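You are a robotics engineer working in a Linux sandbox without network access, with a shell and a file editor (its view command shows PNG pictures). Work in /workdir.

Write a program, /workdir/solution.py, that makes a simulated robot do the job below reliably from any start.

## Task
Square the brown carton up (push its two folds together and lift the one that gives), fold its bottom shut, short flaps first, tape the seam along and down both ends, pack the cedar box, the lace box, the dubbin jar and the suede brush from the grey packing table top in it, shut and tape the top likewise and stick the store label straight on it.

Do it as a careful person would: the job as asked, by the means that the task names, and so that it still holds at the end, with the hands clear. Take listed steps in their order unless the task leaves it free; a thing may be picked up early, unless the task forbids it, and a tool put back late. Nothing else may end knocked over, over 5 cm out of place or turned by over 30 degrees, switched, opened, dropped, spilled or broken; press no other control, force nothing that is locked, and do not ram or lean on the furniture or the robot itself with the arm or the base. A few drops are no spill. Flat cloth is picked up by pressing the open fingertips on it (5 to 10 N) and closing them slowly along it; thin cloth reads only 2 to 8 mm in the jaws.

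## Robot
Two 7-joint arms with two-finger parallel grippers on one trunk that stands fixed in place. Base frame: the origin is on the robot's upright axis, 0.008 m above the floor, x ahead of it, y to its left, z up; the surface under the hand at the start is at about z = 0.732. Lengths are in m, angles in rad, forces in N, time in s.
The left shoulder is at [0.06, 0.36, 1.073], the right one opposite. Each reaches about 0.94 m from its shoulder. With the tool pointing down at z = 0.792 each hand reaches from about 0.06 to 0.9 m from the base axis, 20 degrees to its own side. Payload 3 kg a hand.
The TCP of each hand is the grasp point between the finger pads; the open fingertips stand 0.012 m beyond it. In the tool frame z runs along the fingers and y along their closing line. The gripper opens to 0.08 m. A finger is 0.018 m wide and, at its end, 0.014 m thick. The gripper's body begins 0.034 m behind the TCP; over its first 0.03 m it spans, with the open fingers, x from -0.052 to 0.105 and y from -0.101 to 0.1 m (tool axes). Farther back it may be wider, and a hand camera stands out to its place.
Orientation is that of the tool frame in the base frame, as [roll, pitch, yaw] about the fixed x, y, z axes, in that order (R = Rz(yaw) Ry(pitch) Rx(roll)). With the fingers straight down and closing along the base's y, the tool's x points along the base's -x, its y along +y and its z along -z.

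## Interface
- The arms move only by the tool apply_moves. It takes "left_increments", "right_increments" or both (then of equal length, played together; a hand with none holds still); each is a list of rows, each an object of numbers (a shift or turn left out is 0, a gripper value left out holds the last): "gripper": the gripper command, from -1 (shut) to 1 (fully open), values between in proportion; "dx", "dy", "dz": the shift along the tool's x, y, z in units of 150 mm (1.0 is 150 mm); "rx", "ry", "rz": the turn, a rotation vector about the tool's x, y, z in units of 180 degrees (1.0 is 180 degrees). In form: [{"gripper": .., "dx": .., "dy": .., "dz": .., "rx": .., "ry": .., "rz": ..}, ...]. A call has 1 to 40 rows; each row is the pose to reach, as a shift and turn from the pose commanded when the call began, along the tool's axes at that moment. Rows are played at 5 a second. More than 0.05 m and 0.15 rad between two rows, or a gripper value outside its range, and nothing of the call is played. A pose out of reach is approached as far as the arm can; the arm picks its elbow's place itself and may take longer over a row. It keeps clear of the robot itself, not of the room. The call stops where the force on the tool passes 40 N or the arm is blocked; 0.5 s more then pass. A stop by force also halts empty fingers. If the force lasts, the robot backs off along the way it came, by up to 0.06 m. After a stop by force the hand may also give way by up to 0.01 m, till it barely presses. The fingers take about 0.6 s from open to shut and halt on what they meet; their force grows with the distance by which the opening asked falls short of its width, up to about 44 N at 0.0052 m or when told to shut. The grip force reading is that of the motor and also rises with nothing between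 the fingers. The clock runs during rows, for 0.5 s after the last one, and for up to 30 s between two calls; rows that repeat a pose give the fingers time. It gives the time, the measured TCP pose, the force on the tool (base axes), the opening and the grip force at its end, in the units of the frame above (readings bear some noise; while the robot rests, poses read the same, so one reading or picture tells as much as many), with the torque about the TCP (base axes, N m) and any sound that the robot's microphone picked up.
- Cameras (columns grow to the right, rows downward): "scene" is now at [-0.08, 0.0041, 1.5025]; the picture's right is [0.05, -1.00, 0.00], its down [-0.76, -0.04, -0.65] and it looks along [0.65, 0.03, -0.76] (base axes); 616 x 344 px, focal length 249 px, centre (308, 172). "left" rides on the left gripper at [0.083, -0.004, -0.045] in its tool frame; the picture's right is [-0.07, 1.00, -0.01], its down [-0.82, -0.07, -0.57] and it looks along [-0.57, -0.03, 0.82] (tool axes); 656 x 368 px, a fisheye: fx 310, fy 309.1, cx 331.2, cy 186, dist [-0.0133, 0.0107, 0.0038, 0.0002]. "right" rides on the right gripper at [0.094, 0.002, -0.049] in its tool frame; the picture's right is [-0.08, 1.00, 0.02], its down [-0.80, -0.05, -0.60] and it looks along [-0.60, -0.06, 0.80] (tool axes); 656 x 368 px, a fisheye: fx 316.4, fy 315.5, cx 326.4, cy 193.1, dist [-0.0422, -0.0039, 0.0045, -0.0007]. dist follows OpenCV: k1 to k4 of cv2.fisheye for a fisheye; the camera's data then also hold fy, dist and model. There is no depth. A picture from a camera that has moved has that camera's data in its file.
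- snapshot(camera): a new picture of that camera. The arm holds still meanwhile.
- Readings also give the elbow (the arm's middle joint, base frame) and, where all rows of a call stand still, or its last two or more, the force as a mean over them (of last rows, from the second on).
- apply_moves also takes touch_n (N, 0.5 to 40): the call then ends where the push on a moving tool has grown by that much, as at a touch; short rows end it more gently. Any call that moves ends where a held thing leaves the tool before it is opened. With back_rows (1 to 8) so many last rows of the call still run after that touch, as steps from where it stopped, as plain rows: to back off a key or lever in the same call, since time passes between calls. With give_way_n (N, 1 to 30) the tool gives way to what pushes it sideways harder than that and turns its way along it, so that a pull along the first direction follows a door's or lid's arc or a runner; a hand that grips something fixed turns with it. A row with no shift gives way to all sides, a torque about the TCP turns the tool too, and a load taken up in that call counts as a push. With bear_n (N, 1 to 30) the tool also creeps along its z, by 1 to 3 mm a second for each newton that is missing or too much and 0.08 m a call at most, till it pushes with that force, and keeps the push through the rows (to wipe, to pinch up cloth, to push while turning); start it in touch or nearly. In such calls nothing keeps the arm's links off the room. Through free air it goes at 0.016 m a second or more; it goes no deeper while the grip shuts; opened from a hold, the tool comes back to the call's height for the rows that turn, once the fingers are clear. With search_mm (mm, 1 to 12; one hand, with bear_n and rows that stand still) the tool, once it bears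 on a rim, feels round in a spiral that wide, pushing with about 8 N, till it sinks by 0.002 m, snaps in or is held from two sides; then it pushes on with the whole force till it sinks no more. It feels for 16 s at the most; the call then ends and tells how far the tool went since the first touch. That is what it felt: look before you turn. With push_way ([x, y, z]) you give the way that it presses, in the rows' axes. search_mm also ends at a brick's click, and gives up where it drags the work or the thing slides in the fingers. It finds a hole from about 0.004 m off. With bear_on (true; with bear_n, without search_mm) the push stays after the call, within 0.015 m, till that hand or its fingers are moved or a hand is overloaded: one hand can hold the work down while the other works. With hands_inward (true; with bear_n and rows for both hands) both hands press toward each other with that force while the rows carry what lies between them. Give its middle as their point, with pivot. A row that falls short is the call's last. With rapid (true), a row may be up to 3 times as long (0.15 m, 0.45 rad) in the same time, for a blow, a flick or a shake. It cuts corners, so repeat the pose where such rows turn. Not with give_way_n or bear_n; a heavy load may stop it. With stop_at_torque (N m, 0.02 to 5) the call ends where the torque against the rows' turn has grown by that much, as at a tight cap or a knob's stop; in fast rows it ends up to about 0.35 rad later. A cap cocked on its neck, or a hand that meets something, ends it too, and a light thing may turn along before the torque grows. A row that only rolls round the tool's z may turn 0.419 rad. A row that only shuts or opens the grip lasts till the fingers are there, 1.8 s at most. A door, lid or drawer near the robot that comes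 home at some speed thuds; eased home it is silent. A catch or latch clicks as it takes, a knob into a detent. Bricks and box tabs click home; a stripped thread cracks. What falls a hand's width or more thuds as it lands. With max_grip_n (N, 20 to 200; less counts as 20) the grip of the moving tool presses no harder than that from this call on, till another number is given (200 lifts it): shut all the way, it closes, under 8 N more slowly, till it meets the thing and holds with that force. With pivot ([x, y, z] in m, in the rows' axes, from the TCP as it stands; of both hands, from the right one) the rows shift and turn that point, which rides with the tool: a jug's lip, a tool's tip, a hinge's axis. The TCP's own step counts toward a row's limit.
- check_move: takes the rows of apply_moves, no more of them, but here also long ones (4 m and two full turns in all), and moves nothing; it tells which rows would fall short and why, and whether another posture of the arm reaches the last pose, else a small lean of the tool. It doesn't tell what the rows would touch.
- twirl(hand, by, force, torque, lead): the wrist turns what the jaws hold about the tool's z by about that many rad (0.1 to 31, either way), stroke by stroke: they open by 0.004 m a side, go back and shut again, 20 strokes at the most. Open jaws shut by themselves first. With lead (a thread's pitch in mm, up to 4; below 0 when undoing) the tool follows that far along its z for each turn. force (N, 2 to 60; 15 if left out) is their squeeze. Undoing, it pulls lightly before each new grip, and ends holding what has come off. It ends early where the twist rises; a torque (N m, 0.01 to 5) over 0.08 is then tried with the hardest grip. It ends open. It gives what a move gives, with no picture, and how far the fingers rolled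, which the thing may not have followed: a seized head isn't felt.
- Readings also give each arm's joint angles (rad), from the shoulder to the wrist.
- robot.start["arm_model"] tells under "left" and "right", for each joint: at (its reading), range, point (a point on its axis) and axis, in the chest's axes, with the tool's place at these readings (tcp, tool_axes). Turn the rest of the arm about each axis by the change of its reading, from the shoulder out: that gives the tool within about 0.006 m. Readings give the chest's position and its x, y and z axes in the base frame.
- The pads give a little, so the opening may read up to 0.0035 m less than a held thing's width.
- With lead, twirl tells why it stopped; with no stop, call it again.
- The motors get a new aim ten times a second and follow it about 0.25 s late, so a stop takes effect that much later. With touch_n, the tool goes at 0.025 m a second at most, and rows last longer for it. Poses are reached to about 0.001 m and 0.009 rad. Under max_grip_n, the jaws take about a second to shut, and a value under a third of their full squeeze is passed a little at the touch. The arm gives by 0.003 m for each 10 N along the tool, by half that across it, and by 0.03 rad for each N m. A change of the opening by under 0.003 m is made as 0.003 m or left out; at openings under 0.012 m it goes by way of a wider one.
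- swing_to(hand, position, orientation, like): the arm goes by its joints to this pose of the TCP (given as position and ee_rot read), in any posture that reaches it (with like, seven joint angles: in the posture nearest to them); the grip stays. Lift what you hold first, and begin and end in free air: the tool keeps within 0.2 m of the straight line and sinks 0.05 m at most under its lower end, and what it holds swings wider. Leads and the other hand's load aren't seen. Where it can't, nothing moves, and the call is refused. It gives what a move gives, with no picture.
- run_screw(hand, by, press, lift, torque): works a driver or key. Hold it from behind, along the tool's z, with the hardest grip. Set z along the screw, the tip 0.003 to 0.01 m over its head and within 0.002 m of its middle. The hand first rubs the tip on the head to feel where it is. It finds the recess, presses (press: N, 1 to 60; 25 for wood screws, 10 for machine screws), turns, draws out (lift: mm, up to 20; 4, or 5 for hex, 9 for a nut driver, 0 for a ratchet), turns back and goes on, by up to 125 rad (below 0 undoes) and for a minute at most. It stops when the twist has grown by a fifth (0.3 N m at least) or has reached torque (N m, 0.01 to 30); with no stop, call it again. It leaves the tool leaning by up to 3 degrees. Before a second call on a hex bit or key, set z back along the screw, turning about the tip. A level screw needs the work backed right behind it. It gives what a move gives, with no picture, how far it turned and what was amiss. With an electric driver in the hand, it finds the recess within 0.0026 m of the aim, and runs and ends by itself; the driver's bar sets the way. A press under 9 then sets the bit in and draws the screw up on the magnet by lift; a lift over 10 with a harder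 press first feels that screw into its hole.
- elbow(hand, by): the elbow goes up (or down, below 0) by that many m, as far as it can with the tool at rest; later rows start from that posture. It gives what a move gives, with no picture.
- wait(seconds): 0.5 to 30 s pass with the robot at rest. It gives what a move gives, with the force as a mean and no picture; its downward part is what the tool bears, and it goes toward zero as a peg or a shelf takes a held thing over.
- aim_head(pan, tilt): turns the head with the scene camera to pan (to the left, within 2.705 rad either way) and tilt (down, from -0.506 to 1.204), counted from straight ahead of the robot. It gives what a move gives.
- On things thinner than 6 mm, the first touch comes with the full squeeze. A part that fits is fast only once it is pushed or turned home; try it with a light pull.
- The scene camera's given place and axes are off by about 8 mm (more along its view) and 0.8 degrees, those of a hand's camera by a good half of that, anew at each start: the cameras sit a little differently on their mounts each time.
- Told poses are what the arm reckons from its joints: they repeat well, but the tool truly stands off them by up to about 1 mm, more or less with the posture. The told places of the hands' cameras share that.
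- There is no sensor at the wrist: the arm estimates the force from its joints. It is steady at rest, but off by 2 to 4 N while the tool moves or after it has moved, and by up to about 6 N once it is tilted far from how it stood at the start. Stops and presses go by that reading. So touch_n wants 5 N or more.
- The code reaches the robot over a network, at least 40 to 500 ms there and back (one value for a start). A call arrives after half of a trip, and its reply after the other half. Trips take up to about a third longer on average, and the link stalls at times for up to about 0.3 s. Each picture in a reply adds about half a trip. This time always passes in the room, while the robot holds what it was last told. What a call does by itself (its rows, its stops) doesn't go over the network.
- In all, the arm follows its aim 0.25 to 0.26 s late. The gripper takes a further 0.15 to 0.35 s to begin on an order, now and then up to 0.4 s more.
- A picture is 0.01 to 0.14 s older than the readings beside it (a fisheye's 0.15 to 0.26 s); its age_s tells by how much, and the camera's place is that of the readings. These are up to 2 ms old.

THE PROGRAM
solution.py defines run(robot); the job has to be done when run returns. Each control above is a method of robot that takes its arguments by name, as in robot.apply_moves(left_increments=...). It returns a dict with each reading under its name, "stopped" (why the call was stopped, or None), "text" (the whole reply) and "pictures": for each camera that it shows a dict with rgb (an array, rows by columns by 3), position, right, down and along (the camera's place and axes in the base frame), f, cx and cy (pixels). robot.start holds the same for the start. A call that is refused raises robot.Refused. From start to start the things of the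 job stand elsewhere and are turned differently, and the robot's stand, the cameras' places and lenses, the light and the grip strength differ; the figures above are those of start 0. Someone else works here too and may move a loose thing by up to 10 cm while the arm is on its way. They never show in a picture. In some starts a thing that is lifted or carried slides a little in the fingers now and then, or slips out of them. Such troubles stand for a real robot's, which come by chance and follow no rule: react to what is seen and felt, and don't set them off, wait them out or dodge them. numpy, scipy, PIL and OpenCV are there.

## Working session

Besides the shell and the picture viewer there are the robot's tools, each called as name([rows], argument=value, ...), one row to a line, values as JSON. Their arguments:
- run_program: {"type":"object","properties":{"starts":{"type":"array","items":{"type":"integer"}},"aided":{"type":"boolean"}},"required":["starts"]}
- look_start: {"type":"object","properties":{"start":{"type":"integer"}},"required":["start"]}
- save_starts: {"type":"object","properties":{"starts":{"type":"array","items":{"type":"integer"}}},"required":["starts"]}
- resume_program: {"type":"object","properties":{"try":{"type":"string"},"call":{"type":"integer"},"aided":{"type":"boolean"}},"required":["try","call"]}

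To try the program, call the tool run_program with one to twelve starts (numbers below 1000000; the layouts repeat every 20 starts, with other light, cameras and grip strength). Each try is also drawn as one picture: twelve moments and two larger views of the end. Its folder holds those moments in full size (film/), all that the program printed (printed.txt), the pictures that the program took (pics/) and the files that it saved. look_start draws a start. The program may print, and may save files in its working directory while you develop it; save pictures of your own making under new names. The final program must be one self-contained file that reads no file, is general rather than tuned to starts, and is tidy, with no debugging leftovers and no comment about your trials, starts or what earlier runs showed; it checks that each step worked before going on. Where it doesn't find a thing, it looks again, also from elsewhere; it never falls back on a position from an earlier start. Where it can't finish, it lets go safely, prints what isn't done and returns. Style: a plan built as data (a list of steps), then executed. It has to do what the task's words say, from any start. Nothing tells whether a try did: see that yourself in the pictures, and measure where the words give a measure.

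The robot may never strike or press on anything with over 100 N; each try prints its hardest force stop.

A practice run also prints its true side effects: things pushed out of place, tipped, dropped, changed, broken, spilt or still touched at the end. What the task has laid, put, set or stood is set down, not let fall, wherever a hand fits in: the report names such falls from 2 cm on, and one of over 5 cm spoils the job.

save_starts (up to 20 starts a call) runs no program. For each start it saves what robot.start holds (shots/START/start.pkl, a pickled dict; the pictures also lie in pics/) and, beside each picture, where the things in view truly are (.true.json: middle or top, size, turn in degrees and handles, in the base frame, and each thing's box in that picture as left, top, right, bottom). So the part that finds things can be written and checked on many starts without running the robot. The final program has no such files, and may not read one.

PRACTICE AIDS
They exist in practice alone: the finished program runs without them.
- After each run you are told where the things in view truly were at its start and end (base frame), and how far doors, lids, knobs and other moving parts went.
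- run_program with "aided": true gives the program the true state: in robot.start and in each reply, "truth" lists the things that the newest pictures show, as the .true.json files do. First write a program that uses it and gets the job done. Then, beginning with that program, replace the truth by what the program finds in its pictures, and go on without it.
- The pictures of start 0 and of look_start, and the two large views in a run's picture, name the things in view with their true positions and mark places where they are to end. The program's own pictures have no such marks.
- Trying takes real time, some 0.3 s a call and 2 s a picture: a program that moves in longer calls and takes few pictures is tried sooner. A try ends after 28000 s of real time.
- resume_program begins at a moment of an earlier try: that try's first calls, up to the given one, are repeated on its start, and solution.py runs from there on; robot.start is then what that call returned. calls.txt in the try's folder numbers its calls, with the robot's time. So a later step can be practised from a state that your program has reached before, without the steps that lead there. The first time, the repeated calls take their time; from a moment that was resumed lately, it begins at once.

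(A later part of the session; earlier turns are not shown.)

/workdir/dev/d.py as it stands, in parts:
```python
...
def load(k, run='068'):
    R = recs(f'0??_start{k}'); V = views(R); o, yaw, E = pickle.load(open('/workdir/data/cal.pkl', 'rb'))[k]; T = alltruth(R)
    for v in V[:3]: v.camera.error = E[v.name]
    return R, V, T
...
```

run_program(starts=[113,115,118,119], aided=true)

```text
start 113: the program ran to its end; ended at 181 s after 104 calls; force stops 0; side effects: none; picture: runs/079_start113/film.png
truly, at the start (base frame, m): brown carton middle [0.45, 0.117, 0.746], turned -69.0 degrees; cedar box middle [0.621, 0.551, 0.763], turned -12.0 degrees; brown carton inside top [0.408, 0.101, 0.823], turned -69.0 degrees; lace box middle [0.605, 0.301, 0.758], turned 87.0 degrees; dubbin jar middle [0.514, 0.465, 0.767], turned 62.0 degrees; suede brush middle [0.454, 0.321, 0.761], turned 11.0 degrees; store label middle [0.644, -0.357, 0.82], turned -73.0 degrees; brown carton back bottom flap middle [0.42, -0.055, 0.756], turned to 0.0 degrees (shut 90.0, open 0.0); brown carton back wall middle [0.503, -0.023, 0.756], turned to 178.0 degrees (shut 90.0, open 0.0); brown carton front bottom flap middle [0.367, 0.086, 0.746], turned to 0.0 degrees (shut 90.0, open 0.0); red tape gun middle [0.512, -0.213, 0.774], turned 14.0 degrees; brown carton left bottom flap middle [0.358, 0.12, 0.753], turned to 0.0 degrees (shut 90.0, open 0.0); brown carton back top flap middle [0.586, 0.008, 0.756], turned to 0.0 degrees (shut 90.0, open 0.0); brown carton left wall middle [0.437, 0.15, 0.753], turned to 2.0 degrees (shut 90.0, open 0.0); brown carton left top flap middle [0.517, 0.18, 0.753], turned to 0.0 degrees (shut 90.0, open 0.0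); store box lid middle [0.851, 0.539, 0.871], turned -82.0 degrees
truly, at the end (base frame, m): brown carton middle [0.516, 0.14, 0.746], turned -50.0 degrees; cedar box middle [0.621, 0.551, 0.763], turned -12.0 degrees; lace box middle [0.597, 0.381, 0.758], turned 98.0 degrees; dubbin jar middle [0.514, 0.465, 0.767], turned 62.0 degrees; suede brush middle [0.451, 0.343, 0.761], turned 68.0 degrees; store label middle [0.644, -0.357, 0.82], turned -73.0 degrees; brown carton back bottom flap middle [0.486, 0.037, 0.888], turned to 0.1 degrees (shut 90.0, open 0.0); brown carton back wall middle [0.554, 0.094, 0.888], turned to 113.4 degrees (shut 90.0, open 0.0); brown carton left bottom flap middle [0.398, 0.148, 0.818], turned to 0.0 degrees (shut 90.0, open 0.0); brown carton right bottom flap middle [0.542, -0.023, 0.816], turned to -0.0 degrees (shut 90.0, open 0.0); brown carton left wall middle [0.464, 0.203, 0.818], turned to 66.6 degrees (shut 90.0, open 0.0); brown carton front bottom flap middle [0.448, 0.083, 0.746], turned to 0.0 degrees (shut 90.0, open 0.0); brown carton right wall middle [0.607, 0.031, 0.817], turned to 66.6 degrees (shut 90.0, open 0.0); brown carton back top flap middle [0.622, 0.151, 0.888], turned to 0.1 degrees (shut 90.0, open 0.0); brown carton left top flap middle [0.529, 0.257, 0.818], turned to 0.0 degrees (shut 90.0, open 0.0); red tape gun middle [0.512, -0.213, 0.774], turned 14.0 degrees
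truly, parts that move: brown carton back bottom flap turns from 90 (shut) to 0 (open) degrees: 0 at the start, 0 to 0.1 on the way, 0.1 at the end; brown carton back wall turns from 90 (shut) to 0 (open) degrees: 178 at the start, 52.7 to 178 on the way, 113.4 at the end; brown carton front bottom flap turns from 90 (shut) to 0 (open) degrees: 0 at the start, 0 to 0 on the way, 0 at the end; brown carton left bottom flap turns from 90 (shut) to 0 (open) degrees: 0 at the start, 0 to 0 on the way, 0 at the end; brown carton back top flap turns from 90 (shut) to 0 (open) degrees: 0 at the start, 0 to 0.1 on the way, 0.1 at the end; brown carton left wall turns from 90 (shut) to 0 (open) degrees: 2 at the start, 2 to 127.3 on the way, 66.6 at the end; brown carton left top flap turns from 90 (shut) to 0 (open) degrees: 0 at the start, 0 to 0 on the way, 0 at the end; brown carton right bottom flap turns from 90 (shut) to 0 (open) degrees: -0 at the start, -0 to -0 on the way, -0 at the end
Trying to stand it bottom up: out of reach
Trying to stand it bottom up: out of reach
Trying to stand it bottom up: out of reach
Not done: stand it bottom up; fold the short bottom flaps; turn the seam toward the robot; fold the long bottom flaps; tape the bottom; turn the carton over; bend the long top flaps out; pack the suede brush; pack the cedar box; pack the lace box; pack the dubbin jar; fold the short top flaps; fold the long top flaps; tape the top; stick the label on; take the hands away

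start 115: the program ran to its end; ended at 190 s after 104 calls; force stops 0; side effects: none; picture: runs/079_start115/film.png
truly, at the start (base frame, m): brown carton middle [0.592, 0.039, 0.742], turned -52.0 degrees; cedar box middle [0.571, 0.498, 0.759], turned -10.0 degrees; brown carton inside top [0.557, 0.012, 0.819], turned -52.0 degrees; lace box middle [0.783, 0.421, 0.754], turned 18.0 degrees; dubbin jar middle [0.655, 0.27, 0.763], turned 43.0 degrees; suede brush middle [0.56, 0.288, 0.757], turned -93.0 degrees; store label middle [0.51, -0.435, 0.816], turned -95.0 degrees; brown carton left bottom flap middle [0.504, 0.015, 0.749], turned to 0.0 degrees (shut 90.0, open 0.0); brown carton front bottom flap middle [0.522, -0.015, 0.742], turned to 0.0 degrees (shut 90.0, open 0.0); brown carton left wall middle [0.571, 0.067, 0.749], turned to 2.0 degrees (shut 90.0, open 0.0); brown carton back bottom flap middle [0.614, -0.134, 0.751], turned to 0.0 degrees (shut 90.0, open 0.0); red tape gun middle [0.526, -0.265, 0.77], turned 5.0 degrees; brown carton left top flap middle [0.638, 0.119, 0.749], turned to 0.0 degrees (shut 90.0, open 0.0); brown carton back wall middle [0.684, -0.079, 0.751], turned to 178.0 degrees (shut 90.0, open 0.0); brown carton front top flap middle [0.662, 0.094, 0.742], turned to 0.0 degrees (shut 90.0, open 0.0)
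truly, at the end (base frame, m): brown carton middle [0.526, 0.108, 0.742], turned -50.0 degrees; cedar box middle [0.571, 0.498, 0.759], turned -10.0 degrees; lace box middle [0.783, 0.421, 0.754], turned 18.0 degrees; dubbin jar middle [0.66, 0.317, 0.763], turned 54.0 degrees; suede brush middle [0.562, 0.352, 0.757], turned -130.0 degrees; store label middle [0.51, -0.435, 0.816], turned -95.0 degrees; brown carton back bottom flap middle [0.495, 0.006, 0.884], turned to 0.5 degrees (shut 90.0, open 0.0); brown carton back wall middle [0.564, 0.063, 0.884], turned to 112.9 degrees (shut 90.0, open 0.0); brown carton left bottom flap middle [0.408, 0.117, 0.814], turned to 0.0 degrees (shut 90.0, open 0.0); brown carton right bottom flap middle [0.551, -0.055, 0.813], turned to -0.0 degrees (shut 90.0, open 0.0); brown carton left wall middle [0.473, 0.171, 0.814], turned to 67.1 degrees (shut 90.0, open 0.0); brown carton front bottom flap middle [0.458, 0.051, 0.742], turned to 0.1 degrees (shut 90.0, open 0.0); brown carton right wall middle [0.617, 0.0, 0.813], turned to 67.1 degrees (shut 90.0, open 0.0); brown carton back top flap middle [0.632, 0.12, 0.884], turned to 0.0 degrees (shut 90.0, open 0.0); brown carton left top flap middle [0.538, 0.226, 0.814], turned to 0.4 degrees (shut 90.0, open 0.0); brown carton right top flap middle [0.682, 0.055, 0.813], turned to -0.0 degrees (shut 90.0, open 0.0)
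truly, parts that move: brown carton left bottom flap turns from 90 (shut) to 0 (open) degrees: 0 at the start, 0 to 0 on the way, 0 at the end; brown carton front bottom flap turns from 90 (shut) to 0 (open) degrees: 0 at the start, 0 to 0.1 on the way, 0.1 at the end; brown carton left wall turns from 90 (shut) to 0 (open) degrees: 2 at the start, 2 to 127.4 on the way, 67.1 at the end; brown carton back bottom flap turns from 90 (shut) to 0 (open) degrees: 0 at the start, 0 to 0.5 on the way, 0.5 at the end; brown carton left top flap turns from 90 (shut) to 0 (open) degrees: 0 at the start, 0 to 0.4 on the way, 0.4 at the end; brown carton back wall turns from 90 (shut) to 0 (open) degrees: 178 at the start, 52.6 to 178 on the way, 112.9 at the end; brown carton front top flap turns from 90 (shut) to 0 (open) degrees: 0 at the start, 0 to 0 on the way, -0 at the end; brown carton back top flap turns from 90 (shut) to 0 (open) degrees: 0 at the start, 0 to 0 on the way, 0 at the end
Trying to stand it bottom up: out of reach
Trying to stand it bottom up: out of reach
Trying to stand it bottom up: out of reach
Not done: stand it bottom up; fold the short bottom flaps; turn the seam toward the robot; fold the long bottom flaps; tape the bottom; turn the carton over; bend the long top flaps out; pack the suede brush; pack the cedar box; pack the lace box; pack the dubbin jar; fold the short top flaps; fold the long top flaps; tape the top; stick the label on; take the hands away

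start 118: the program ran to its end; ended at 449 s after 253 calls; force stops 0; side effects: none; picture: runs/079_start118/film.png
truly, at the start (base frame, m): brown carton middle [0.603, 0.359, 0.734], turned -67.0 degrees; cedar box middle [0.501, 0.753, 0.75], turned 26.0 degrees; brown carton inside top [0.562, 0.342, 0.81], turned -67.0 degrees; lace box middle [0.61, 0.561, 0.745], turned -102.0 degrees; dubbin jar middle [0.422, 0.525, 0.754], turned -81.0 degrees; suede brush middle [0.36, 0.639, 0.748], turned 148.0 degrees; store label middle [0.725, -0.202, 0.807], turned -43.0 degrees; red tape gun middle [0.625, 0.023, 0.761], turned -8.0 degrees; brown carton back bottom flap middle [0.579, 0.187, 0.743], turned to 0.0 degrees (shut 90.0, open 0.0); brown carton back wall middle [0.661, 0.221, 0.743], turned to 178.0 degrees (shut 90.0, open 0.0); brown carton left bottom flap middle [0.511, 0.359, 0.74], turned to 0.0 degrees (shut 90.0, open 0.0); brown carton left wall middle [0.589, 0.392, 0.74], turned to 2.0 degrees (shut 90.0, open 0.0); brown carton front bottom flap middle [0.521, 0.325, 0.734], turned to 0.0 degrees (shut 90.0, open 0.0); brown carton back top flap middle [0.743, 0.255, 0.743], turned to 0.0 degrees (shut 90.0, open 0.0); brown carton left top flap middle [0.668, 0.424, 0.74], turned to 0.0 degrees (shut 90.0, open 0.0); brown carton front top flap middle [0.685, 0.394, 0.734], turned to 0.0 degrees (shut 90.0, open 0.0)
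truly, at the end (base frame, m): brown carton middle [0.375, 0.157, 0.858], turned -6.0 degrees; cedar box middle [0.501, 0.753, 0.75], turned 26.0 degrees; brown carton inside top [0.383, 0.233, 0.903], turned -6.0 degrees; lace box middle [0.611, 0.583, 0.745], turned -108.0 degrees; dubbin jar middle [0.472, 0.574, 0.754], turned -89.0 degrees; suede brush middle [0.36, 0.639, 0.748], turned 148.0 degrees; store label middle [0.725, -0.202, 0.807], turned -43.0 degrees; brown carton left bottom flap middle [0.312, 0.239, 0.905], turned to 89.7 degrees (shut 90.0, open 0.0); brown carton front bottom flap middle [0.379, 0.195, 0.909], turned to 89.9 degrees (shut 90.0, open 0.0); brown carton back bottom flap middle [0.393, 0.271, 0.909], turned to 89.9 degrees (shut 90.0, open 0.0); brown carton right bottom flap middle [0.459, 0.227, 0.905], turned to 89.7 degrees (shut 90.0, open 0.0); brown carton left wall middle [0.274, 0.244, 0.858], turned to 87.4 degrees (shut 90.0, open 0.0); brown carton back wall middle [0.397, 0.309, 0.858], turned to 92.6 degrees (shut 90.0, open 0.0); brown carton right wall middle [0.497, 0.222, 0.858], turned to 87.4 degrees (shut 90.0, open 0.0); brown carton left top flap middle [0.274, 0.244, 0.774], turned to 0.0 degrees (shut 90.0, open 0.0); brown carton front top flap middle [0.375, 0.158, 0.77], turned to 1.1 degrees (shut 90.0, open 0.0)
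truly, parts that move: brown carton back bottom flap turns from 90 (shut) to 0 (open) degrees: 0 at the start, -2 to 90.3 on the way, 89.9 at the end; brown carton back wall turns from 90 (shut) to 0 (open) degrees: 178 at the start, 52.6 to 178 on the way, 92.6 at the end; brown carton left bottom flap turns from 90 (shut) to 0 (open) degrees: 0 at the start, 0 to 97.7 on the way, 89.7 at the end; brown carton left wall turns from 90 (shut) to 0 (open) degrees: 2 at the start, 2 to 127.4 on the way, 87.4 at the end; brown carton front bottom flap turns from 90 (shut) to 0 (open) degrees: 0 at the start, -2.5 to 90.3 on the way, 89.9 at the end; brown carton back top flap turns from 90 (shut) to 0 (open) degrees: 0 at the start, -0.2 to 1 on the way, -0.2 at the end; brown carton left top flap turns from 90 (shut) to 0 (open) degrees: 0 at the start, 0 to 0 on the way, 0 at the end; brown carton front top flap turns from 90 (shut) to 0 (open) degrees: 0 at the start, 0 to 7.5 on the way, 1.1 at the end
Trying to tape the bottom: the roller does not bear on the carton
Trying to tape the bottom: the roller does not bear on the carton
Trying to tape the bottom: the roller does not bear on the carton
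Not done: tape the bottom; turn the carton over; bend the long top flaps out; pack the suede brush; pack the cedar box; pack the lace box; pack the dubbin jar; fold the short top flaps; fold the long top flaps; tape the top; stick the label on; take the hands away

start 119: the program ran to its end; ended at 185 s after 106 calls; force stops 0; side effects: none; picture: runs/079_start119/film.png
truly, at the start (base frame, m): brown carton middle [0.515, -0.057, 0.733], turned -128.0 degrees; cedar box middle [0.574, 0.293, 0.749], turned -7.0 degrees; brown carton inside top [0.48, -0.029, 0.81], turned -128.0 degrees; lace box middle [0.488, 0.208, 0.744], turned 69.0 degrees; dubbin jar middle [0.722, 0.308, 0.753], turned -48.0 degrees; suede brush middle [0.718, 0.129, 0.747], turned 91.0 degrees; store label middle [0.46, -0.544, 0.806], turned -97.0 degrees; brown carton left bottom flap middle [0.47, 0.023, 0.739], turned to 0.0 degrees (shut 90.0, open 0.0); brown carton front bottom flap middle [0.445, -0.002, 0.733], turned to 0.0 degrees (shut 90.0, open 0.0); brown carton left wall middle [0.537, -0.029, 0.739], turned to 2.0 degrees (shut 90.0, open 0.0); leaflet middle [0.89, -0.165, 0.864], turned -91.0 degrees; brown carton left top flap middle [0.603, -0.082, 0.739], turned to 0.0 degrees (shut 90.0, open 0.0); brown carton front top flap middle [0.585, -0.112, 0.733], turned to 0.0 degrees (shut 90.0, open 0.0); brown carton back top flap middle [0.492, -0.229, 0.742], turned to 0.0 degrees (shut 90.0, open 0.0); red tape gun middle [0.474, -0.357, 0.76], turned -14.0 degrees; brown carton back wall middle [0.422, -0.174, 0.742], turned to 178.0 degrees (shut 90.0, open 0.0)
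truly, at the end (base frame, m): brown carton middle [0.496, 0.087, 0.733], turned -49.0 degrees; cedar box middle [0.544, 0.334, 0.749], turned -14.0 degrees; lace box middle [0.509, 0.444, 0.744], turned 17.0 degrees; dubbin jar middle [0.722, 0.308, 0.753], turned -48.0 degrees; suede brush middle [0.738, 0.201, 0.747], turned 46.0 degrees; store label middle [0.46, -0.544, 0.806], turned -97.0 degrees; brown carton left wall middle [0.442, 0.149, 0.804], turned to 66.2 degrees (shut 90.0, open 0.0); brown carton left top flap middle [0.506, 0.205, 0.804], turned to 0.0 degrees (shut 90.0, open 0.0); brown carton left bottom flap middle [0.378, 0.093, 0.804], turned to 0.3 degrees (shut 90.0, open 0.0); brown carton back wall middle [0.535, 0.042, 0.874], turned to 113.8 degrees (shut 90.0, open 0.0); brown carton back top flap middle [0.602, 0.1, 0.874], turned to 0.1 degrees (shut 90.0, open 0.0); brown carton back bottom flap middle [0.468, -0.016, 0.874], turned to 0.1 degrees (shut 90.0, open 0.0); brown carton front bottom flap middle [0.429, 0.029, 0.733], turned to 0.0 degrees (shut 90.0, open 0.0); brown carton right bottom flap middle [0.524, -0.076, 0.803], turned to -0.0 degrees (shut 90.0, open 0.0); brown carton right wall middle [0.589, -0.02, 0.803], turned to 66.2 degrees (shut 90.0, open 0.0); brown carton right top flap middle [0.653, 0.036, 0.803], turned to 0.4 degrees (shut 90.0, open 0.0)
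truly, parts that move: brown carton left bottom flap turns from 90 (shut) to 0 (open) degrees: 0 at the start, 0 to 0.3 on the way, 0.3 at the end; brown carton front bottom flap turns from 90 (shut) to 0 (open) degrees: 0 at the start, 0 to 0 on the way, 0 at the end; brown carton left wall turns from 90 (shut) to 0 (open) degrees: 2 at the start, 2 to 127.1 on the way, 66.2 at the end; brown carton left top flap turns from 90 (shut) to 0 (open) degrees: 0 at the start, 0 to 0 on the way, 0 at the end; brown carton front top flap turns from 90 (shut) to 0 (open) degrees: 0 at the start, 0 to 0 on the way, 0 at the end; brown carton back top flap turns from 90 (shut) to 0 (open) degrees: 0 at the start, 0 to 0.1 on the way, 0.1 at the end; brown carton back wall turns from 90 (shut) to 0 (open) degrees: 178 at the start, 52.9 to 178 on the way, 113.8 at the end; brown carton right wall turns from 90 (shut) to 0 (open) degrees: 2 at the start, 2 to 127.1 on the way, 66.2 at the end
Trying to square the carton up: out of reach
While freeing the left hand: out of reach
While raising the left hand: out of reach
Trying to square the carton up: out of reach
While freeing the left hand: out of reach
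While raising the left hand: out of reach
Trying to square the carton up: out of reach
While freeing the left hand: out of reach
While raising the left hand: out of reach
Not done: square the carton up; stand it bottom up; fold the short bottom flaps; turn the seam toward the robot; fold the long bottom flaps; tape the bottom; turn the carton over; bend the long top flaps out; pack the suede brush; pack the cedar box; pack the lace box; pack the dubbin jar; fold the short top flaps; fold the long top flaps; tape the top; stick the label on; take the hands away
```

```bash
cd /workdir; for s in 113 115 119; do echo == $s; grep -B4 -m1 '^FAIL' runs/079_start$s/log.txt | cut -c1-330; done; echo; grep -A60 '^STEP 8' runs/079_start118/log.txt | cut -c1-220 | head -70
```

```text
== 113
STEP 4 stand it bottom up @71
  #72 t140 L1388 l* [0.535 0.347 1.074] F[ 1 -2  2] w79.6 r* [ 0.534 -0.114  1.074] F[1 0 0] w80.0 
CARTON lying [0.534 0.117] -50.4 65.7 [ 0  0  0 -1] agr 0.88 0.12 | true [0.535 0.117 0.817] yaw -50.0 tilt 0 bw=113 lw=67 rw=67
  #76 t148 L1392 l [0.535 0.347 1.074] F[0 0 1] w79.6 r* [0.421 0.022 1.005] F[0 1 2] w40.0 J5:0.01  right hand out of reach, approached as far as the arm can: row 15 (row 15: joint 5 at its end (1 is at the shoulder); short by 0.024 m and 0.122 rad)
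FAIL Blocked('out of reach') [1803, 1392, 347, 342]
== 115
STEP 4 stand it bottom up @71
  #72 t148 L1388 l* [0.546 0.316 1.07 ] F[ 1 -1  2] w79.8 r* [ 0.545 -0.144  1.071] F[2 1 2] w80.1 
CARTON lying [0.545 0.086] -50.1 66.6 [ 1  1 -1  0] agr 0.90 0.11 | true [0.545 0.085 0.813] yaw -50.0 tilt 0 bw=113 lw=67 rw=67
  #76 t155 L1392 l [0.546 0.316 1.07 ] F[0 0 1] w79.8 r* [ 0.433 -0.007  1.007] F[-1  1  0] w39.9 J5:0.00  right hand out of reach, approached as far as the arm can: row 15 (row 15: joint 5 at its end (1 is at the shoulder); short by 0.03 m and 0.14 rad)
FAIL Blocked('out of reach') [1803, 1392, 347, 342]
== 119
  #83 t156 L1375 l* [0.45  0.144 0.934] F[-1  1  2] w0.0 r* [ 0.599 -0.034  0.937] F[-1 -3  0] w0.0 
  #84 t166 L1376 l* [0.415 0.184 0.753] F[-1  0  3] w0.0 r* [ 0.601 -0.036  0.889] F[1 0 3] w0.0 
  #85 t168 L1377 l* [0.403 0.2   0.763] F[0 0 1] w0.0 r* [ 0.642 -0.085  0.899] F[0 1 0] w0.0 
  #86 t171 L1378 l* [0.402 0.199 0.981] F[-2  0  2] w0.0 J7:-0.00 r* [ 0.642 -0.085  1.007] F[-1 -2 -1] w0.0  left hand out of reach, approached as far as the arm can: row 7 (row 7: joint 6, 7 at its end (1 is at the shoulder); short by 0.009 m and 0.0 rad)
FAIL Blocked('out of reach') [1803, 1378, 1181, 342]

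STEP 8 tape the bottom @128
  #129 t229 L1538 l* [0.517 0.455 1.062] F[ 0 -1  1] w80.1 r* [ 0.517 -0.006  1.061] F[-1  1  1] w80.1 
CARTON on flaps [0.517 0.224] -6.5 86.0 [60 90 46 90] agr 0.78 0.60 | true [0.518 0.222 0.858] yaw -6.0 tilt 90 bbf=45 bw=92 fbf=52 lbf=89 lw=88 rbf=89 rw=88
  #133 t234 L1539 l* [0.454 0.232 1.023] F[0 1 1] w80.1 r* [ 0.5  -0.37  1.15] F[-1  1 -1] w80.1 
  #134 t235 L1540 l* [0.454 0.231 0.984] F[0 0 1] w80.1 r [ 0.5   -0.369  1.15 ] F[-1  1  0] w80.1 
  #135 t237 L1541 l* [0.455 0.231 0.932] F[-1  3  9] w35.3 r [ 0.5  -0.37  1.15] F[0 2 0] w80.1 
  #136 t238 L1542 l* [0.455 0.231 0.924] F[-1  1 11] w34.7 r [ 0.5  -0.37  1.15] F[-1  1  1] w80.1 
  #137 t240 L1543 l* [0.455 0.231 0.924] F[-1  0 13] w34.7 r [ 0.5  -0.37  1.15] F[-1  1  1] w80.1 
  #138 t245 L1296 l [0.455 0.231 0.924] F[-1  0 13] w34.7 r* [0.578 0.014 0.965] F[-1  1  0] w80.1 
FIND tape gun [ 0.625  0.024 -8.071] [2.83 0.76] [-0.  1.]
  #140 t246 L1296 l [0.455 0.231 0.924] F[ 0  0 13] w34.7 r* [0.577 0.014 0.865] F[0 0 1] w80.1 
FIND tape gun [ 0.623  0.025 -7.77 ] [2.82 0.52] [-2.  2.]
  #142 t248 L1297 l [0.455 0.231 0.924] F[ 0  1 14] w34.7 r* [0.576 0.014 0.8  ] F[-1  0  0] w50.0 
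  #143 t250 L1298 l [0.455 0.231 0.924] F[ 0  0 14] w34.7 r* [0.577 0.014 0.765] F[-1  1  0] w50.0 
  #144 t252 L1299 l [0.455 0.231 0.924] F[ 0  0 14] w34.7 r* [0.576 0.014 0.765] F[-2  1  0] w22.0 
  #145 t261 L1479 l [0.455 0.231 0.924] F[ 0  0 13] w34.7 r* [0.504 0.024 0.936] F[-2  1 -2] w22.0 
  #146 t262 L1545 l [0.455 0.231 0.924] F[-1  1 14] w34.7 r* [0.503 0.024 1.035] F[-2  2 -4] w22.0 
  #147 t264 L1510 l [0.455 0.231 0.924] F[ 0  0 14] w34.7 r* [0.674 0.081 1.139] F[-2  1 -2] w22.0 
  #148 t266 L1511 l [0.455 0.231 0.924] F[ 0  1 14] w34.7 r* [0.682 0.201 1.044] F[-2  2 -2] w22.0 
ROLL 88 [140.607  -0.79  -55.42 ] give [ 0.607 -0.79  -0.42 ] corr [0. 0. 0.]
GUN in hand [-0.049  0.016  0.004] tilt 89
  #151 t269 L1513 l [0.455 0.231 0.924] F[-1  0 14] w34.7 r* [0.663 0.202 1.043] F[ 3  1 -3] w22.0 
ROLL 88 [126.661  -2.305 -56.812] give [ 8.661 -2.305 -1.812] corr [0. 0. 0.]
  #152 t270 L1513 l [0.455 0.231 0.924] F[-1  0 14] w34.7 r* [0.664 0.202 1.044] F[ 2  0 -3] w22.0 
ROLL 88 [126.672  -1.868 -56.459] give [ 6.078 -1.868 -1.459] corr [ 2.593 -0.     0.   ]
  #153 t273 L1514 l [0.455 0.231 0.924] F[ 0  0 14] w34.7 r* [0.653 0.203 1.112] F[4 1 3] w22.0  heard: rip
ROLL 88 [116.688  -0.875  12.259] give [ 7.594 -0.875  1.759] corr [ 2.593 -0.     0.   ]
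  #154 t274 L1515 l [0.455 0.231 0.924] F[ 0  0 13] w34.7 r* [0.653 0.203 1.112] F[ 4 -1  6] w22.0 
ROLL 88 [116.744  -0.759  11.891] give [ 8.651 -0.759  3.391] corr [ 2.593 -0.     0.   ]
  #155 t275 L1515 l [0.455 0.231 0.924] F[-1  1 14] w34.7 r* [0.652 0.203 1.107] F[ 4 -1  3] w22.4 
ROLL 88 [116.631  -0.998   6.246] give [ 8.538 -0.998  1.477] corr [ 2.593 -0.    -3.731]
  #156 t276 L1515 l [0.455 0.231 0.924] F[-1  0 14] w34.7 r* [0.654 0.203 1.098] F[ 5  0 -2] w22.7  heard: rip
ROLL 88 [118.623  -1.745  -1.949] give [10.53  -1.745 -0.691] corr [ 2.593 -0.    -9.758]
  #157 t278 L1515 l [0.455 0.231 0.924] F[-1  0 14] w34.7 r* [0.653 0.203 1.089] F[ 3  0 -1] w22.7 
ROLL 88 [117.949  -2.114 -11.151] give [ 9.855 -2.114 -1.264] corr [  2.593  -0.    -18.387]
  #158 t279 L1515 l [0.455 0.231 0.924] F[-1  0 14] w34.7 r* [0.653 0.203 1.08 ] F[ 4  0 -2] w22.7  heard: rip
ROLL 88 [117.739  -2.037 -19.951] give [ 9.645 -2.037 -0.747] corr [  2.593  -0.    -27.703]
FAIL Trouble('the roller does not bear on the carton') [1803, 1546, 1515, 1508]
GUN in hand [-0.048  0.019  0.004] tilt 90
  #162 t281 L0 l* [0.449 0.232 0.959] F[0 1 1] w35.3 r [0.65  0.205 1.079] F[-1  1 -2] w22.0 
  #163 t284 L1485 l [0.449 0.232 0.959] F[1 0 2] w35.3 r* [0.503 0.023 0.956] F[-2  1 -2] w22.0  heard: snap
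  #164 t292 L1486 l [0.449 0.232 0.959] F[0 0 3] w35.3 r* [0.568 0.015 0.801] F[-2  0 -3] w22.0 
  #165 t294 L1486 l [0.449 0.232 0.959] F[0 0 3] w35.3 r* [0.574 0.013 0.773] F[ 0  1 -3] w22.0 
  #166 t295 L1487 l [0.449 0.232 0.959] F[0 0 3] w35.3 r* [0.576 0.014 0.765] F[-1  0 -4] w22.0 
  #167 t297 L1488 l [0.449 0.232 0.959] F[0 0 3] w35.3 r* [0.576 0.014 0.765] F[0 0 0] w50.0 
  #168 t299 L1489 l [0.449 0.232 0.959] F[1 0 1] w35.3 r* [0.576 0.014 1.023] F[ 0  0 -1] w50.0 
  #169 t301 L0 l [0.449 0.232 0.959] F[1 0 2] w35.3 r* [0.575 0.014 1.063] F[0 0 0] w50.0 
  #170 t302 L0 l* [0.448 0.233 1.022] F[1 0 2] w35.3 r [0.575 0.014 1.062] F[-1  0 -1] w50.0 
STEP 8 tape the bottom @170
  #171 t305 L1538 l* [0.517 0.454 1.061] F[-3 -1  0] w79.8 r* [ 0.516 -0.006  1.062] F[-1  2  1] w80.1 
CARTON on flaps [0.461 0.221] -9.5 88.3 [91 90 90 90] agr 0.25 0.24 0.66 0.77 | true [0.46  0.22  0.858] yaw -10.0 tilt 90 bbf=90 bw=93 fbf=90 lbf=90 rbf=90 rw=87
  #175 t310 L1539 l* [0.399 0.231 1.023] F[0 1 2] w79.8 r* [ 0.498 -0.37   1.151] F[ 1 -1  0] w80.1 
  #176 t311 L1540 l* [0.399 0.231 0.983] F[0 1 1] w79.8 r [ 0.498 -0.37   1.15 ] F[-1  1  0] w80.1 
  #177 t313 L1541 l* [0.399 0.231 0.929] F[1 0 0] w35.3 J4:0.14 r [ 0.498 -0.37   1.15 ] F[-2  0  0] w80.1 
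  #178 t314 L1542 l* [0.4   0.231 0.924] F[ 0  2 11] w35.3 J4:0.14 r [ 0.498 -0.37   1.15 ] F[-1  0  0] w80.1 
  #179 t316 L1543 l* [0.399 0.23  0.924] F[-2  3 14] w35.3 J4:0.14 r [ 0.498 -0.37   1.15 ] F[-1  0  0] w80.1 
  #180 t320 L1296 l [0.399 0.231 0.924] F[ 0  0 14] w35.3 J4:0.14 r* [0.575 0.014 0.965] F[-1 -1  1] w80.1 
FIND tape gun [ 0.625  0.026 -7.665] [2.84 0.79] [-1.  1.]
  #182 t321 L1296 l [0.399 0.231 0.924] F[ 0  0 14] w35.3 J4:0.14 r* [0.577 0.015 0.864] F[-2  0 -1] w80.1 
FIND tape gun [ 0.623  0.027 -7.723] [2.82 0.5 ] [-3.  2.]
  #184 t323 L1297 l [0.399 0.23  0.924] F[ 0  0 14] w35.3 J4:0.14 r* [0.574 0.016 0.799] F[-1  0  1] w50.0 
  #185 t325 L1298 l [0.399 0.23  0.924] F[-1  0 14] w35.3 J4:0.14 r* [0.574 0.015 0.764] F[0 0 0] w50.0 
  #186 t327 L1299 l [0.399 0.23  0.924] F[-1  0 14] w35.3 J4:0.14 r* [0.574 0.015 0.764] F[0 1 0] w22.0 
  #187 t335 L1479 l [0.4   0.231 0.924] F[ 0  0 14] w35.3 J4:0.14 r* [0.502 0.025 0.937] F[0 2 4] w22.0 J2:0.02 
  #188 t337 L1545 l [0.4   0.231 0.924] F[-1  0 14] w35.3 J4:0.14 r* [0.503 0.025 1.036] F[-2  2 -2] w22.0 
  #189 t339 L1510 l [0.4   0.231 0.924] F[-2  0 15] w35.3 J4:0.14 r* [0.611 0.071 1.138] F[-2  1 -4] w22.0 
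  #190 t341 L1511 l [0.4   0.231 0.924] F[-1  0 14] w35.3 J4:0.14 r* [0.625 0.189 1.043] F[-3  1 -3] w22.0 J2:0.15 
ROLL 88 [140.854  -0.749 -56.994] give [ 0.854 -0.749 -1.994] corr [0. 0. 0.]
GUN in hand [-0.05   0.016  0.003] tilt 89
  #193 t344 L1513 l [0.4   0.231 0.924] F[-2  0 15] w35.3 J4:0.14 r* [0.606 0.192 1.044] F[ 4  0 -2] w22.0 J2:0.12 
```

```bash
cd /workdir && cat dev/vk.py; cat > dev/q1.py <<'E'
import pickle, sys, numpy as np
np.set_printoptions(precision=2, suppress=True, linewidth=220)
Q=pickle.load(open(f'/workdir/runs/{sys.argv[1]}/states.pkl','rb'))['q']
a,b=int(sys.argv[2]),int(sys.argv[3])
for c,(l,r) in Q:
    if a<=c<=b: print(c, np.array(l[1]), np.degrees(l[0]).round().astype(int), '|', np.array(r[1]), np.degrees(r[0]).round().astype(int))
E
python3 dev/q1.py 079_start118 50 135; python3 dev/q1.py 079_start113 66 90
```

```text
"""batched IK following"""
import glob, pickle
exec(''.join(open(f).read() for f in sorted(glob.glob('/workdir/src/[0-5]*.py'))))
np.set_printoptions(precision=3, suppress=True, linewidth=200)
S0 = pickle.load(open('/workdir/shots/0/start.pkl', 'rb'))
class VArm:
    def __init__(s, h):
        m = S0['arm_model'][h]; s.h = h; s.q0 = np.array(m['at']); s.lim = np.array(m['range']); c = np.array(S0['chest position'])
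        s.pt = np.array(m['point']) + c; s.ax = unit(m['axis']); s.tcp = np.array(m['tcp']) + c; s.R0 = np.array(m['tool_axes']).T
        s.K = np.array([[[0, -a[2], a[1]], [a[2], 0, -a[0]], [-a[1], a[0], 0]] for a in s.ax])
    def fk(s, q):
        n = len(q); R = np.tile(np.eye(3), (n, 1, 1)); t = np.zeros((n, 3)); P = []; A = []
        for i in range(7):
            p = R @ s.pt[i] + t; P.append(p); A.append(R @ s.ax[i]); d = (q[:, i] - s.q0[i])[:, None, None]
            R = R @ (np.eye(3) + np.sin(d) * s.K[i] + (1 - np.cos(d)) * (s.K[i] @ s.K[i])); t = p - R @ s.pt[i]
        return R @ s.tcp + t, R @ s.R0, np.stack(P, 1), np.stack(A, 1)
    def ik(s, p, R, q, it=6):
        mid = s.lim.mean(1); half = (s.lim[:, 1] - s.lim[:, 0]) / 2
        for k in range(it + 1):
            pp, RR, P, A = s.fk(q); D = R @ RR.transpose(0, 2, 1)
            e = np.c_[p - pp, 0.1 * np.c_[D[:, 2, 1] - D[:, 1, 2], D[:, 0, 2] - D[:, 2, 0], D[:, 1, 0] - D[:, 0, 1]]]
            if k == it: break
            J = np.concatenate([np.cross(A, pp[:, None] - P), 0.2 * A], 2).transpose(0, 2, 1)
            Ji = J.transpose(0, 2, 1) @ np.linalg.inv(J @ J.transpose(0, 2, 1) + 1e-4 * np.eye(6))
            x = (q - mid) / half; g = -0.2 * x ** 9 * (k < it - 2); g[:, 2] -= 0.02 * q[:, 2] * (k < it - 2)
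            dq = (Ji @ e[..., None] + (np.eye(7) - Ji @ J) @ g[..., None])[..., 0]
            q = np.clip(q + dq * np.minimum(1, 0.3 / (np.abs(dq).max(1, keepdims=True) + 1e-9)), s.lim[:, 0], s.lim[:, 1])
        return q, np.linalg.norm(e, axis=1), P
    def follow(s, paths):
        """paths: [candidate][waypoint] Pose. -> per waypoint: joint margins (n,7), err, wrist distance, q"""
        V = np.array([[np.r_[w.p, tip_and_twist(s.h, w.R)] for w in path] for path in paths]); n = len(V)
        q = np.tile(s.q0, (n, 1)); last = np.tile(np.r_[s.tcp, tip_and_twist(s.h, s.R0)], (n, 1)); out = []
        for j in range(V.shape[1]):
            d = V[:, j] - last; k = int(max(np.linalg.norm(d[:, :3], axis=1).max() / 0.05, np.linalg.norm(d[:, 3:], axis=1).max() / 0.2)) + 1; E = np.zeros(n); M = np.full((n, 7), 9.); W = np.zeros(n)
            for i in range(1, k + 1):
                v = last + d * i / k
                R = (Rotation.from_rotvec(np.c_[v[:, 3:5], 0 * v[:, 0]]) * Rotation.from_rotvec(v[:, 5:6] * Z)).as_matrix() @ upright(0)
                q, e, P = s.ik(v[:, :3], R, q); E = np.maximum(E, e); M = np.minimum(M, np.minimum(q - s.lim[:, 0], s.lim[:, 1] - q)); W = np.maximum(W, np.linalg.norm(P[:, 5] - P[:, 0], axis=1))
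            last = V[:, j]; out.append((M, E, W, q))
        return [np.stack(x, 1) for x in zip(*out)]
ARM = {h: VArm(h) for h in HANDS}
53 [0.49 0.52 1.06] [ -40  -13   15  133   14   64 -122] | [0.49 0.06 1.06] [ 59   6 -17 114  11  54 -53]
57 [0.48 0.5  0.78] [ -37   22   17  144    2   17 -114] | [0.49 0.09 0.78] [ 55  37  -8 115  34  23 -72]
58 [0.48 0.5  0.75] [ -36   27   15  143    1   14 -113] | [0.49 0.09 0.76] [ 54  41  -6 113  35  21 -73]
59 [0.49 0.49 0.75] [ -34   27   14  144    1   12 -111] | [0.49 0.1  0.75] [ 54  42  -7 111  34  21 -72]
60 [0.49 0.49 0.75] [ -34   27   14  143    1   12 -111] | [0.49 0.11 0.82] [ 59  35 -11 112  31  28 -67]
61 [0.49 0.43 0.9 ] [ -58    9   36  140   39   56 -141] | [0.49 0.23 0.9 ] [ 63  38 -12  94  27  39 -55]
62 [0.46 0.32 0.93] [ -44  -21   47  160   77   41 -117] | [0.59 0.13 0.94] [ 46  38  -8  84  24  59 -98]
63 [0.43 0.36 0.75] [ -39   28   39  147  101    1 -161] | [0.59 0.13 0.89] [ 47  42  -8  85  22  55 -96]
64 [0.42 0.38 0.76] [ -44   25   42  151   94    3 -155] | [0.63 0.07 0.9 ] [  43   40  -11   86   23   57 -102]
65 [0.42 0.38 1.02] [ -45  -41   34  160   50   60 -100] | [0.63 0.07 1.02] [ 43  33 -11  80  19  69 -98]
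66 [0.52 0.46 1.06] [ -53  -13   36  131   19   64 -118] | [0.52 0.   1.06] [ 51   4 -15 117  11  53 -60]
70 [0.52 0.47 1.06] [ -53  -14   35  132   19   64 -118] | [0.52 0.01 1.06] [ 52   4 -15 117  11  53 -59]
74 [0.52 0.47 1.06] [ -53  -14   35  132   19   64 -118] | [0.39 0.15 0.87] [  75   31   -8  133 -145   75   84]
75 [0.52 0.47 1.06] [ -53  -14   35  132   19   64 -118] | [0.43 0.18 0.87] [  74   34  -10  125 -147   70   83]
76 [0.52 0.47 1.06] [ -53  -14   35  132   19   64 -118] | [0.43 0.18 0.87] [  74   35  -10  125 -147   70   84]
77 [0.52 0.47 1.06] [ -55  -14   37  132   20   64 -119] | [0.59 0.22 0.98] [ 41  55  13  48 -11  77 -33]
78 [0.52 0.47 1.06] [ -55  -14   37  132   20   64 -119] | [0.59 0.22 0.97] [ 41  56  13  49 -11  76 -32]
79 [0.52 0.47 1.06] [ -55  -14   37  132   20   64 -119] | [0.59 0.22 0.97] [ 41  56  13  49 -11  76 -32]
80 [0.52 0.47 1.06] [ -55  -14   37  132   20   64 -119] | [0.59 0.22 1.03] [ 43  59  13  33 -11  88 -34]
81 [0.52 0.46 1.06] [ -55  -14   37  131   20   64 -118] | [0.52 0.   1.06] [ 19   4  18 117   8  53 -58]
85 [0.52 0.46 1.06] [ -54  -14   37  132   20   64 -118] | [ 0.52 -0.    1.06] [ 19   3  18 118   8  53 -59]
89 [0.53 0.37 0.95] [-56   8  42 133  39  63 -44] | [0.5  0.09 0.95] [ 22  17  24 124  72  20 -16]
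90 [0.52 0.33 0.95] [-52   5  43 136  43  61 -43] | [0.5  0.12 0.95] [ 27  21  22 119  67  19 -10]
91 [0.53 0.39 1.03] [-55  -1  37 128  39  76 -42] | [0.49 0.06 1.03] [ 22   5  21 128  63  28  -4]
92 [0.52 0.46 1.06] [ -54  -14   37  132   20   65 -118] | [ 0.52 -0.    1.06] [ 19   3  17 118   9  53 -59]
96 [0.52 0.46 1.06] [ -54  -13   36  131   19   64 -118] | [0.52 0.   1.06] [ 19   4  17 117   8  53 -58]
100 [0.52 0.46 1.06] [ -54  -13   36  131   19   65 -118] | [0.44 0.24 1.  ] [ 42  34  21  82 -13  66 -22]
101 [0.52 0.46 1.06] [ -54  -13   36  131   19   65 -118] | [0.44 0.24 0.96] [ 42  36  20  85 -14  61 -21]
102 [0.52 0.46 1.06] [ -54  -13   36  131   19   65 -118] | [0.44 0.24 0.96] [ 42  36  20  85 -14  61 -21]
103 [0.52 0.46 1.06] [ -54  -13   36  131   19   65 -118] | [0.51 0.15 0.98] [  21   33   34   91  -21   62 -113]
104 [0.52 0.46 1.06] [ -54  -13   36  131   19   65 -118] | [0.51 0.15 0.96] [  21   34   34   92  -21   60 -113]
105 [0.52 0.46 1.06] [ -54  -13   36  131   19   65 -118] | [0.51 0.15 0.96] [  21   34   34   92  -21   60 -113]
106 [0.52 0.46 1.06] [ -54  -13   36  131   19   65 -118] | [0.51 0.15 1.03] [  20   30   36   88  -18   68 -115]
107 [0.52 0.46 1.06] [ -54  -13   36  131   19   64 -118] | [0.52 0.   1.06] [  9   4  27 117   7  54 -57]
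111 [0.52 0.46 1.06] [ -54  -13   36  131   19   64 -118] | [0.52 0.   1.06] [  9   4  27 117   7  54 -57]
115 [0.53 0.27 0.97] [-51  -9  62 140  11  45 -93] | [0.54 0.13 1.01] [ 12  21  33 113  24  26 -62]
116 [0.53 0.27 0.91] [-55   7  65 142 -11  36 -77] | [0.54 0.13 1.01] [ 12  21  33 113  24  26 -62]
117 [0.53 0.27 0.91] [-55   7  65 142 -11  36 -77] | [0.55 0.19 0.97] [ 22  33  28 102  16  23 -54]
118 [0.53 0.35 1.04] [-108   28  114  134  -29   61  -73] | [0.55 0.19 0.97] [ 22  33  28 102  16  23 -54]
119 [0.53 0.35 1.04] [-108   28  114  134  -29   61  -73] | [0.55 0.2  0.93] [ 37  39  13  87   0  43 -37]
120 [0.53 0.35 1.04] [-108   28  114  134  -29   61  -73] | [0.55 0.2  0.92] [ 37  39  13  87   0  43 -37]
121 [0.53 0.33 1.01] [-99  46  97 135 -15  56 -85] | [0.55 0.2  0.92] [ 37  39  13  87   0  43 -37]
122 [0.53 0.26 0.93] [-83  44  83 141 -16  38 -83] | [0.55 0.2  0.92] [ 37  39  13  88   0  43 -37]
123 [0.53 0.3  0.99] [-95  44  95 138 -14  50 -84] | [0.54 0.16 0.98] [ 16  27  32 109  19  24 -58]
124 [0.53 0.32 1.03] [-99  45 100 135 -14  56 -83] | [0.54 0.14 1.02] [ 13  21  34 111  21  28 -59]
125 [0.52 0.46 1.06] [-118   37  110  131  -26   67  -82] | [ 0.52 -0.    1.06] [  9   4  27 117   7  53 -58]
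129 [0.52 0.45 1.06] [-119   37  111  132  -26   67  -81] | [ 0.52 -0.01  1.06] [  9   3  27 118   8  53 -58]
133 [0.45 0.23 1.02] [-125   30  143  153  -28   45   33] | [ 0.5  -0.37  1.15] [-14 -22  11 129   5  72  -5]
134 [0.45 0.23 0.98] [-124   25  140  155  -30   38   34] | [ 0.5  -0.37  1.15] [-14 -22  11 129   5  72  -5]
135 [0.45 0.23 0.93] [-122   15  136  158  -28   26   32] | [ 0.5  -0.37  1.15] [-14 -22  11 129   5  72  -5]
66 [0.42 0.25 0.78] [  -5   21   25  145  130    3 -162] | [ 0.66 -0.04  0.91] [  38   36  -15   91   24   59 -118]
67 [0.42 0.25 1.03] [-32 -48  44 159  58  58 -77] | [ 0.66 -0.04  1.03] [  38   29  -16   84   20   73 -113]
68 [0.54 0.34 1.07] [ -48  -16   44  131   24   64 -106] | [ 0.54 -0.12  1.07] [ 45  -4 -20 124   9  56 -71]
72 [0.53 0.35 1.07] [ -48  -17   43  131   24   64 -107] | [ 0.53 -0.11  1.07] [ 45  -5 -20 125   9  55 -70]
76 [0.54 0.35 1.07] [ -48  -17   43  131   24   64 -107] | [0.42 0.02 1.  ] [ 126  -43  -84  152 -164   50   39]
80 [0.53 0.35 1.11] [ -49  -19   42  127   25   70 -108] | [0.42 0.02 1.  ] [ 126  -42  -84  152 -163   50   39]
81 [0.53 0.35 1.11] [ -49  -19   42  127   25   70 -108] | [0.39 0.   1.02] [ 117  -45  -76  158 -161   50   36]
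82 [0.53 0.35 1.11] [ -49  -19   42  127   25   70 -108] | [0.4  0.   1.03] [ 114  -45  -72  158 -158   48   34]
83 [0.54 0.35 1.07] [ -48  -17   44  131   24   64 -107] | [ 0.53 -0.11  1.07] [114 -40 -78 123 -35  64 -38]
87 [0.54 0.35 1.07] [ -48  -17   44  131   24   64 -107] | [0.42 0.02 1.  ] [ 125  -31  -81  152 -164   51   51]
```

```bash
cd /workdir && ls runs/079_start118; head -c 600 runs/079_start118/calls.txt; python3 - <<'E'
import pickle
S=pickle.load(open('/workdir/shots/0/start.pkl','rb'))
import numpy as np
np.set_printoptions(precision=4,suppress=True)
m=S['arm_model']['right']
for k,v in m.items(): print(k,np.array(v))
E
python3 dev/q1.py 079_start118 135 170 | cut -d'|' -f2 | tr '\n' ';' | cut -c1-2500
```

```text
calls.txt
film
film.png
log.txt
pics
printed.txt
rec.pkl
solution.py
states.pkl
1 4.1 s apply_moves
2 4.2 s snapshot
3 4.4 s snapshot
4 4.6 s snapshot
5 9.0 s apply_moves
6 9.1 s snapshot
7 9.3 s snapshot
8 12.6 s apply_moves
9 12.7 s snapshot
10 12.9 s snapshot
11 15.9 s apply_moves
12 17.7 s apply_moves
13 20.1 s apply_moves
14 21.9 s apply_moves
15 24.3 s apply_moves
16 30.9 s apply_moves
17 36.3 s apply_moves
18 36.4 s snapshot
19 38.2 s apply_moves
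20 38.2 s snapshot
21 39.7 s apply_moves
22 41.7 s apply_moves
23 44.3 s apply_moves
24 45.5 s apply_moves
25 46.9 s apply_moves
26 49.1 s apply_moves
27 50.7 s apply_moves
28 52.9 s apply_moves
29 56.5 s apply_moves
30 56at [ 0.5058 -0.0424  0.1227  2.2005  0.0054  0.9826  0.6255]
range [[-2.8623  2.8623]
 [-1.7279  1.7279]
 [-2.8623  2.8623]
 [ 0.1047  3.0369]
 [-2.8623  2.8623]
 [-0.576   3.1241]
 [-3.6477  2.0769]]
point [[ 0.06   -0.36    0.    ]
 [ 0.06   -0.36    0.    ]
 [ 0.0483 -0.3665  0.3157]
 [ 0.115  -0.318   0.3192]
 [ 0.4109 -0.1038  0.175 ]
 [ 0.4109 -0.1038  0.175 ]
 [ 0.4824 -0.0523  0.068 ]]
axis [[ 0.      0.      1.    ]
 [-0.4846  0.8748  0.    ]
 [-0.037  -0.0205  0.9991]
 [-0.5879  0.8089 -0.0052]
 [ 0.6749  0.487  -0.5544]
 [-0.5855  0.8107 -0.0007]
 [ 0.0009 -0.0002 -1.    ]]
slides [False False False False False False False]
tcp [ 0.4824 -0.0523 -0.032 ]
tool_axes [[-1.      0.     -0.0009]
 [ 0.      1.     -0.0002]
 [ 0.0009 -0.0002 -1.    ]]
 [ 0.5  -0.37  1.15] [-14 -22  11 129   5  72  -5]; [ 0.5  -0.37  1.15] [-14 -22  11 129   5  72  -5]; [ 0.5  -0.37  1.15] [-14 -22  11 129   5  72  -5]; [0.58 0.01 0.96] [  6  25  33 105 -17  55  54]; [0.58 0.01 0.86] [ 10  34  28 107 -23  44  58]; [0.58 0.01 0.8 ] [ 12  42  25 105 -28  39  61]; [0.58 0.01 0.76] [ 13  46  23 104 -29  36  62]; [0.58 0.01 0.76] [ 13  46  23 104 -29  36  62]; [0.5  0.02 0.94] [-48  82  79 131  58  16  15]; [0.5  0.02 1.03] [-52  75  91 134  63  13  23]; [0.67 0.08 1.14] [-30  60  83 100  57  22  57]; [0.68 0.2  1.04] [-8 73 75 81 56 19 50]; [0.66 0.2  1.04] [-10  74  78  85  58  15  45]; [0.66 0.2  1.04] [-10  74  77  85  57  16  46]; [0.65 0.2  1.11] [-11  68  81  87  57  14  52]; [0.65 0.2  1.11] [-11  68  81  87  57  13  51]; [0.65 0.2  1.11] [-11  69  81  87  57  13  51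]; [0.65 0.2  1.1 ] [-11  69  81  87  57  13  50]; [0.65 0.2  1.09] [-11  70  81  87  57  13  49]; [0.65 0.2  1.08] [-11  71  81  87  57  13  48]; [0.65 0.2  1.08] [-11  71  80  87  58  13  50]; [0.5  0.02 0.96] [-50  82  82 133  58  14  17]; [0.57 0.01 0.8 ] [  6  44  31 104 -19  43  52]; [0.57 0.01 0.77] [ 11  45  26 104 -28  38  61]; [0.58 0.01 0.77] [ 13  46  24 104 -30  36  62]; [0.58 0.01 0.77] [ 13  46  24 104 -30  36  62]; [0.58 0.01 1.02] [  6  21  34 102 -13  61  52]; [0.58 0.01 1.06] [  6  19  34  99 -12  66  51]; [0.58 0.01 1.06] [  6  19  34  99 -12  66  51];
```

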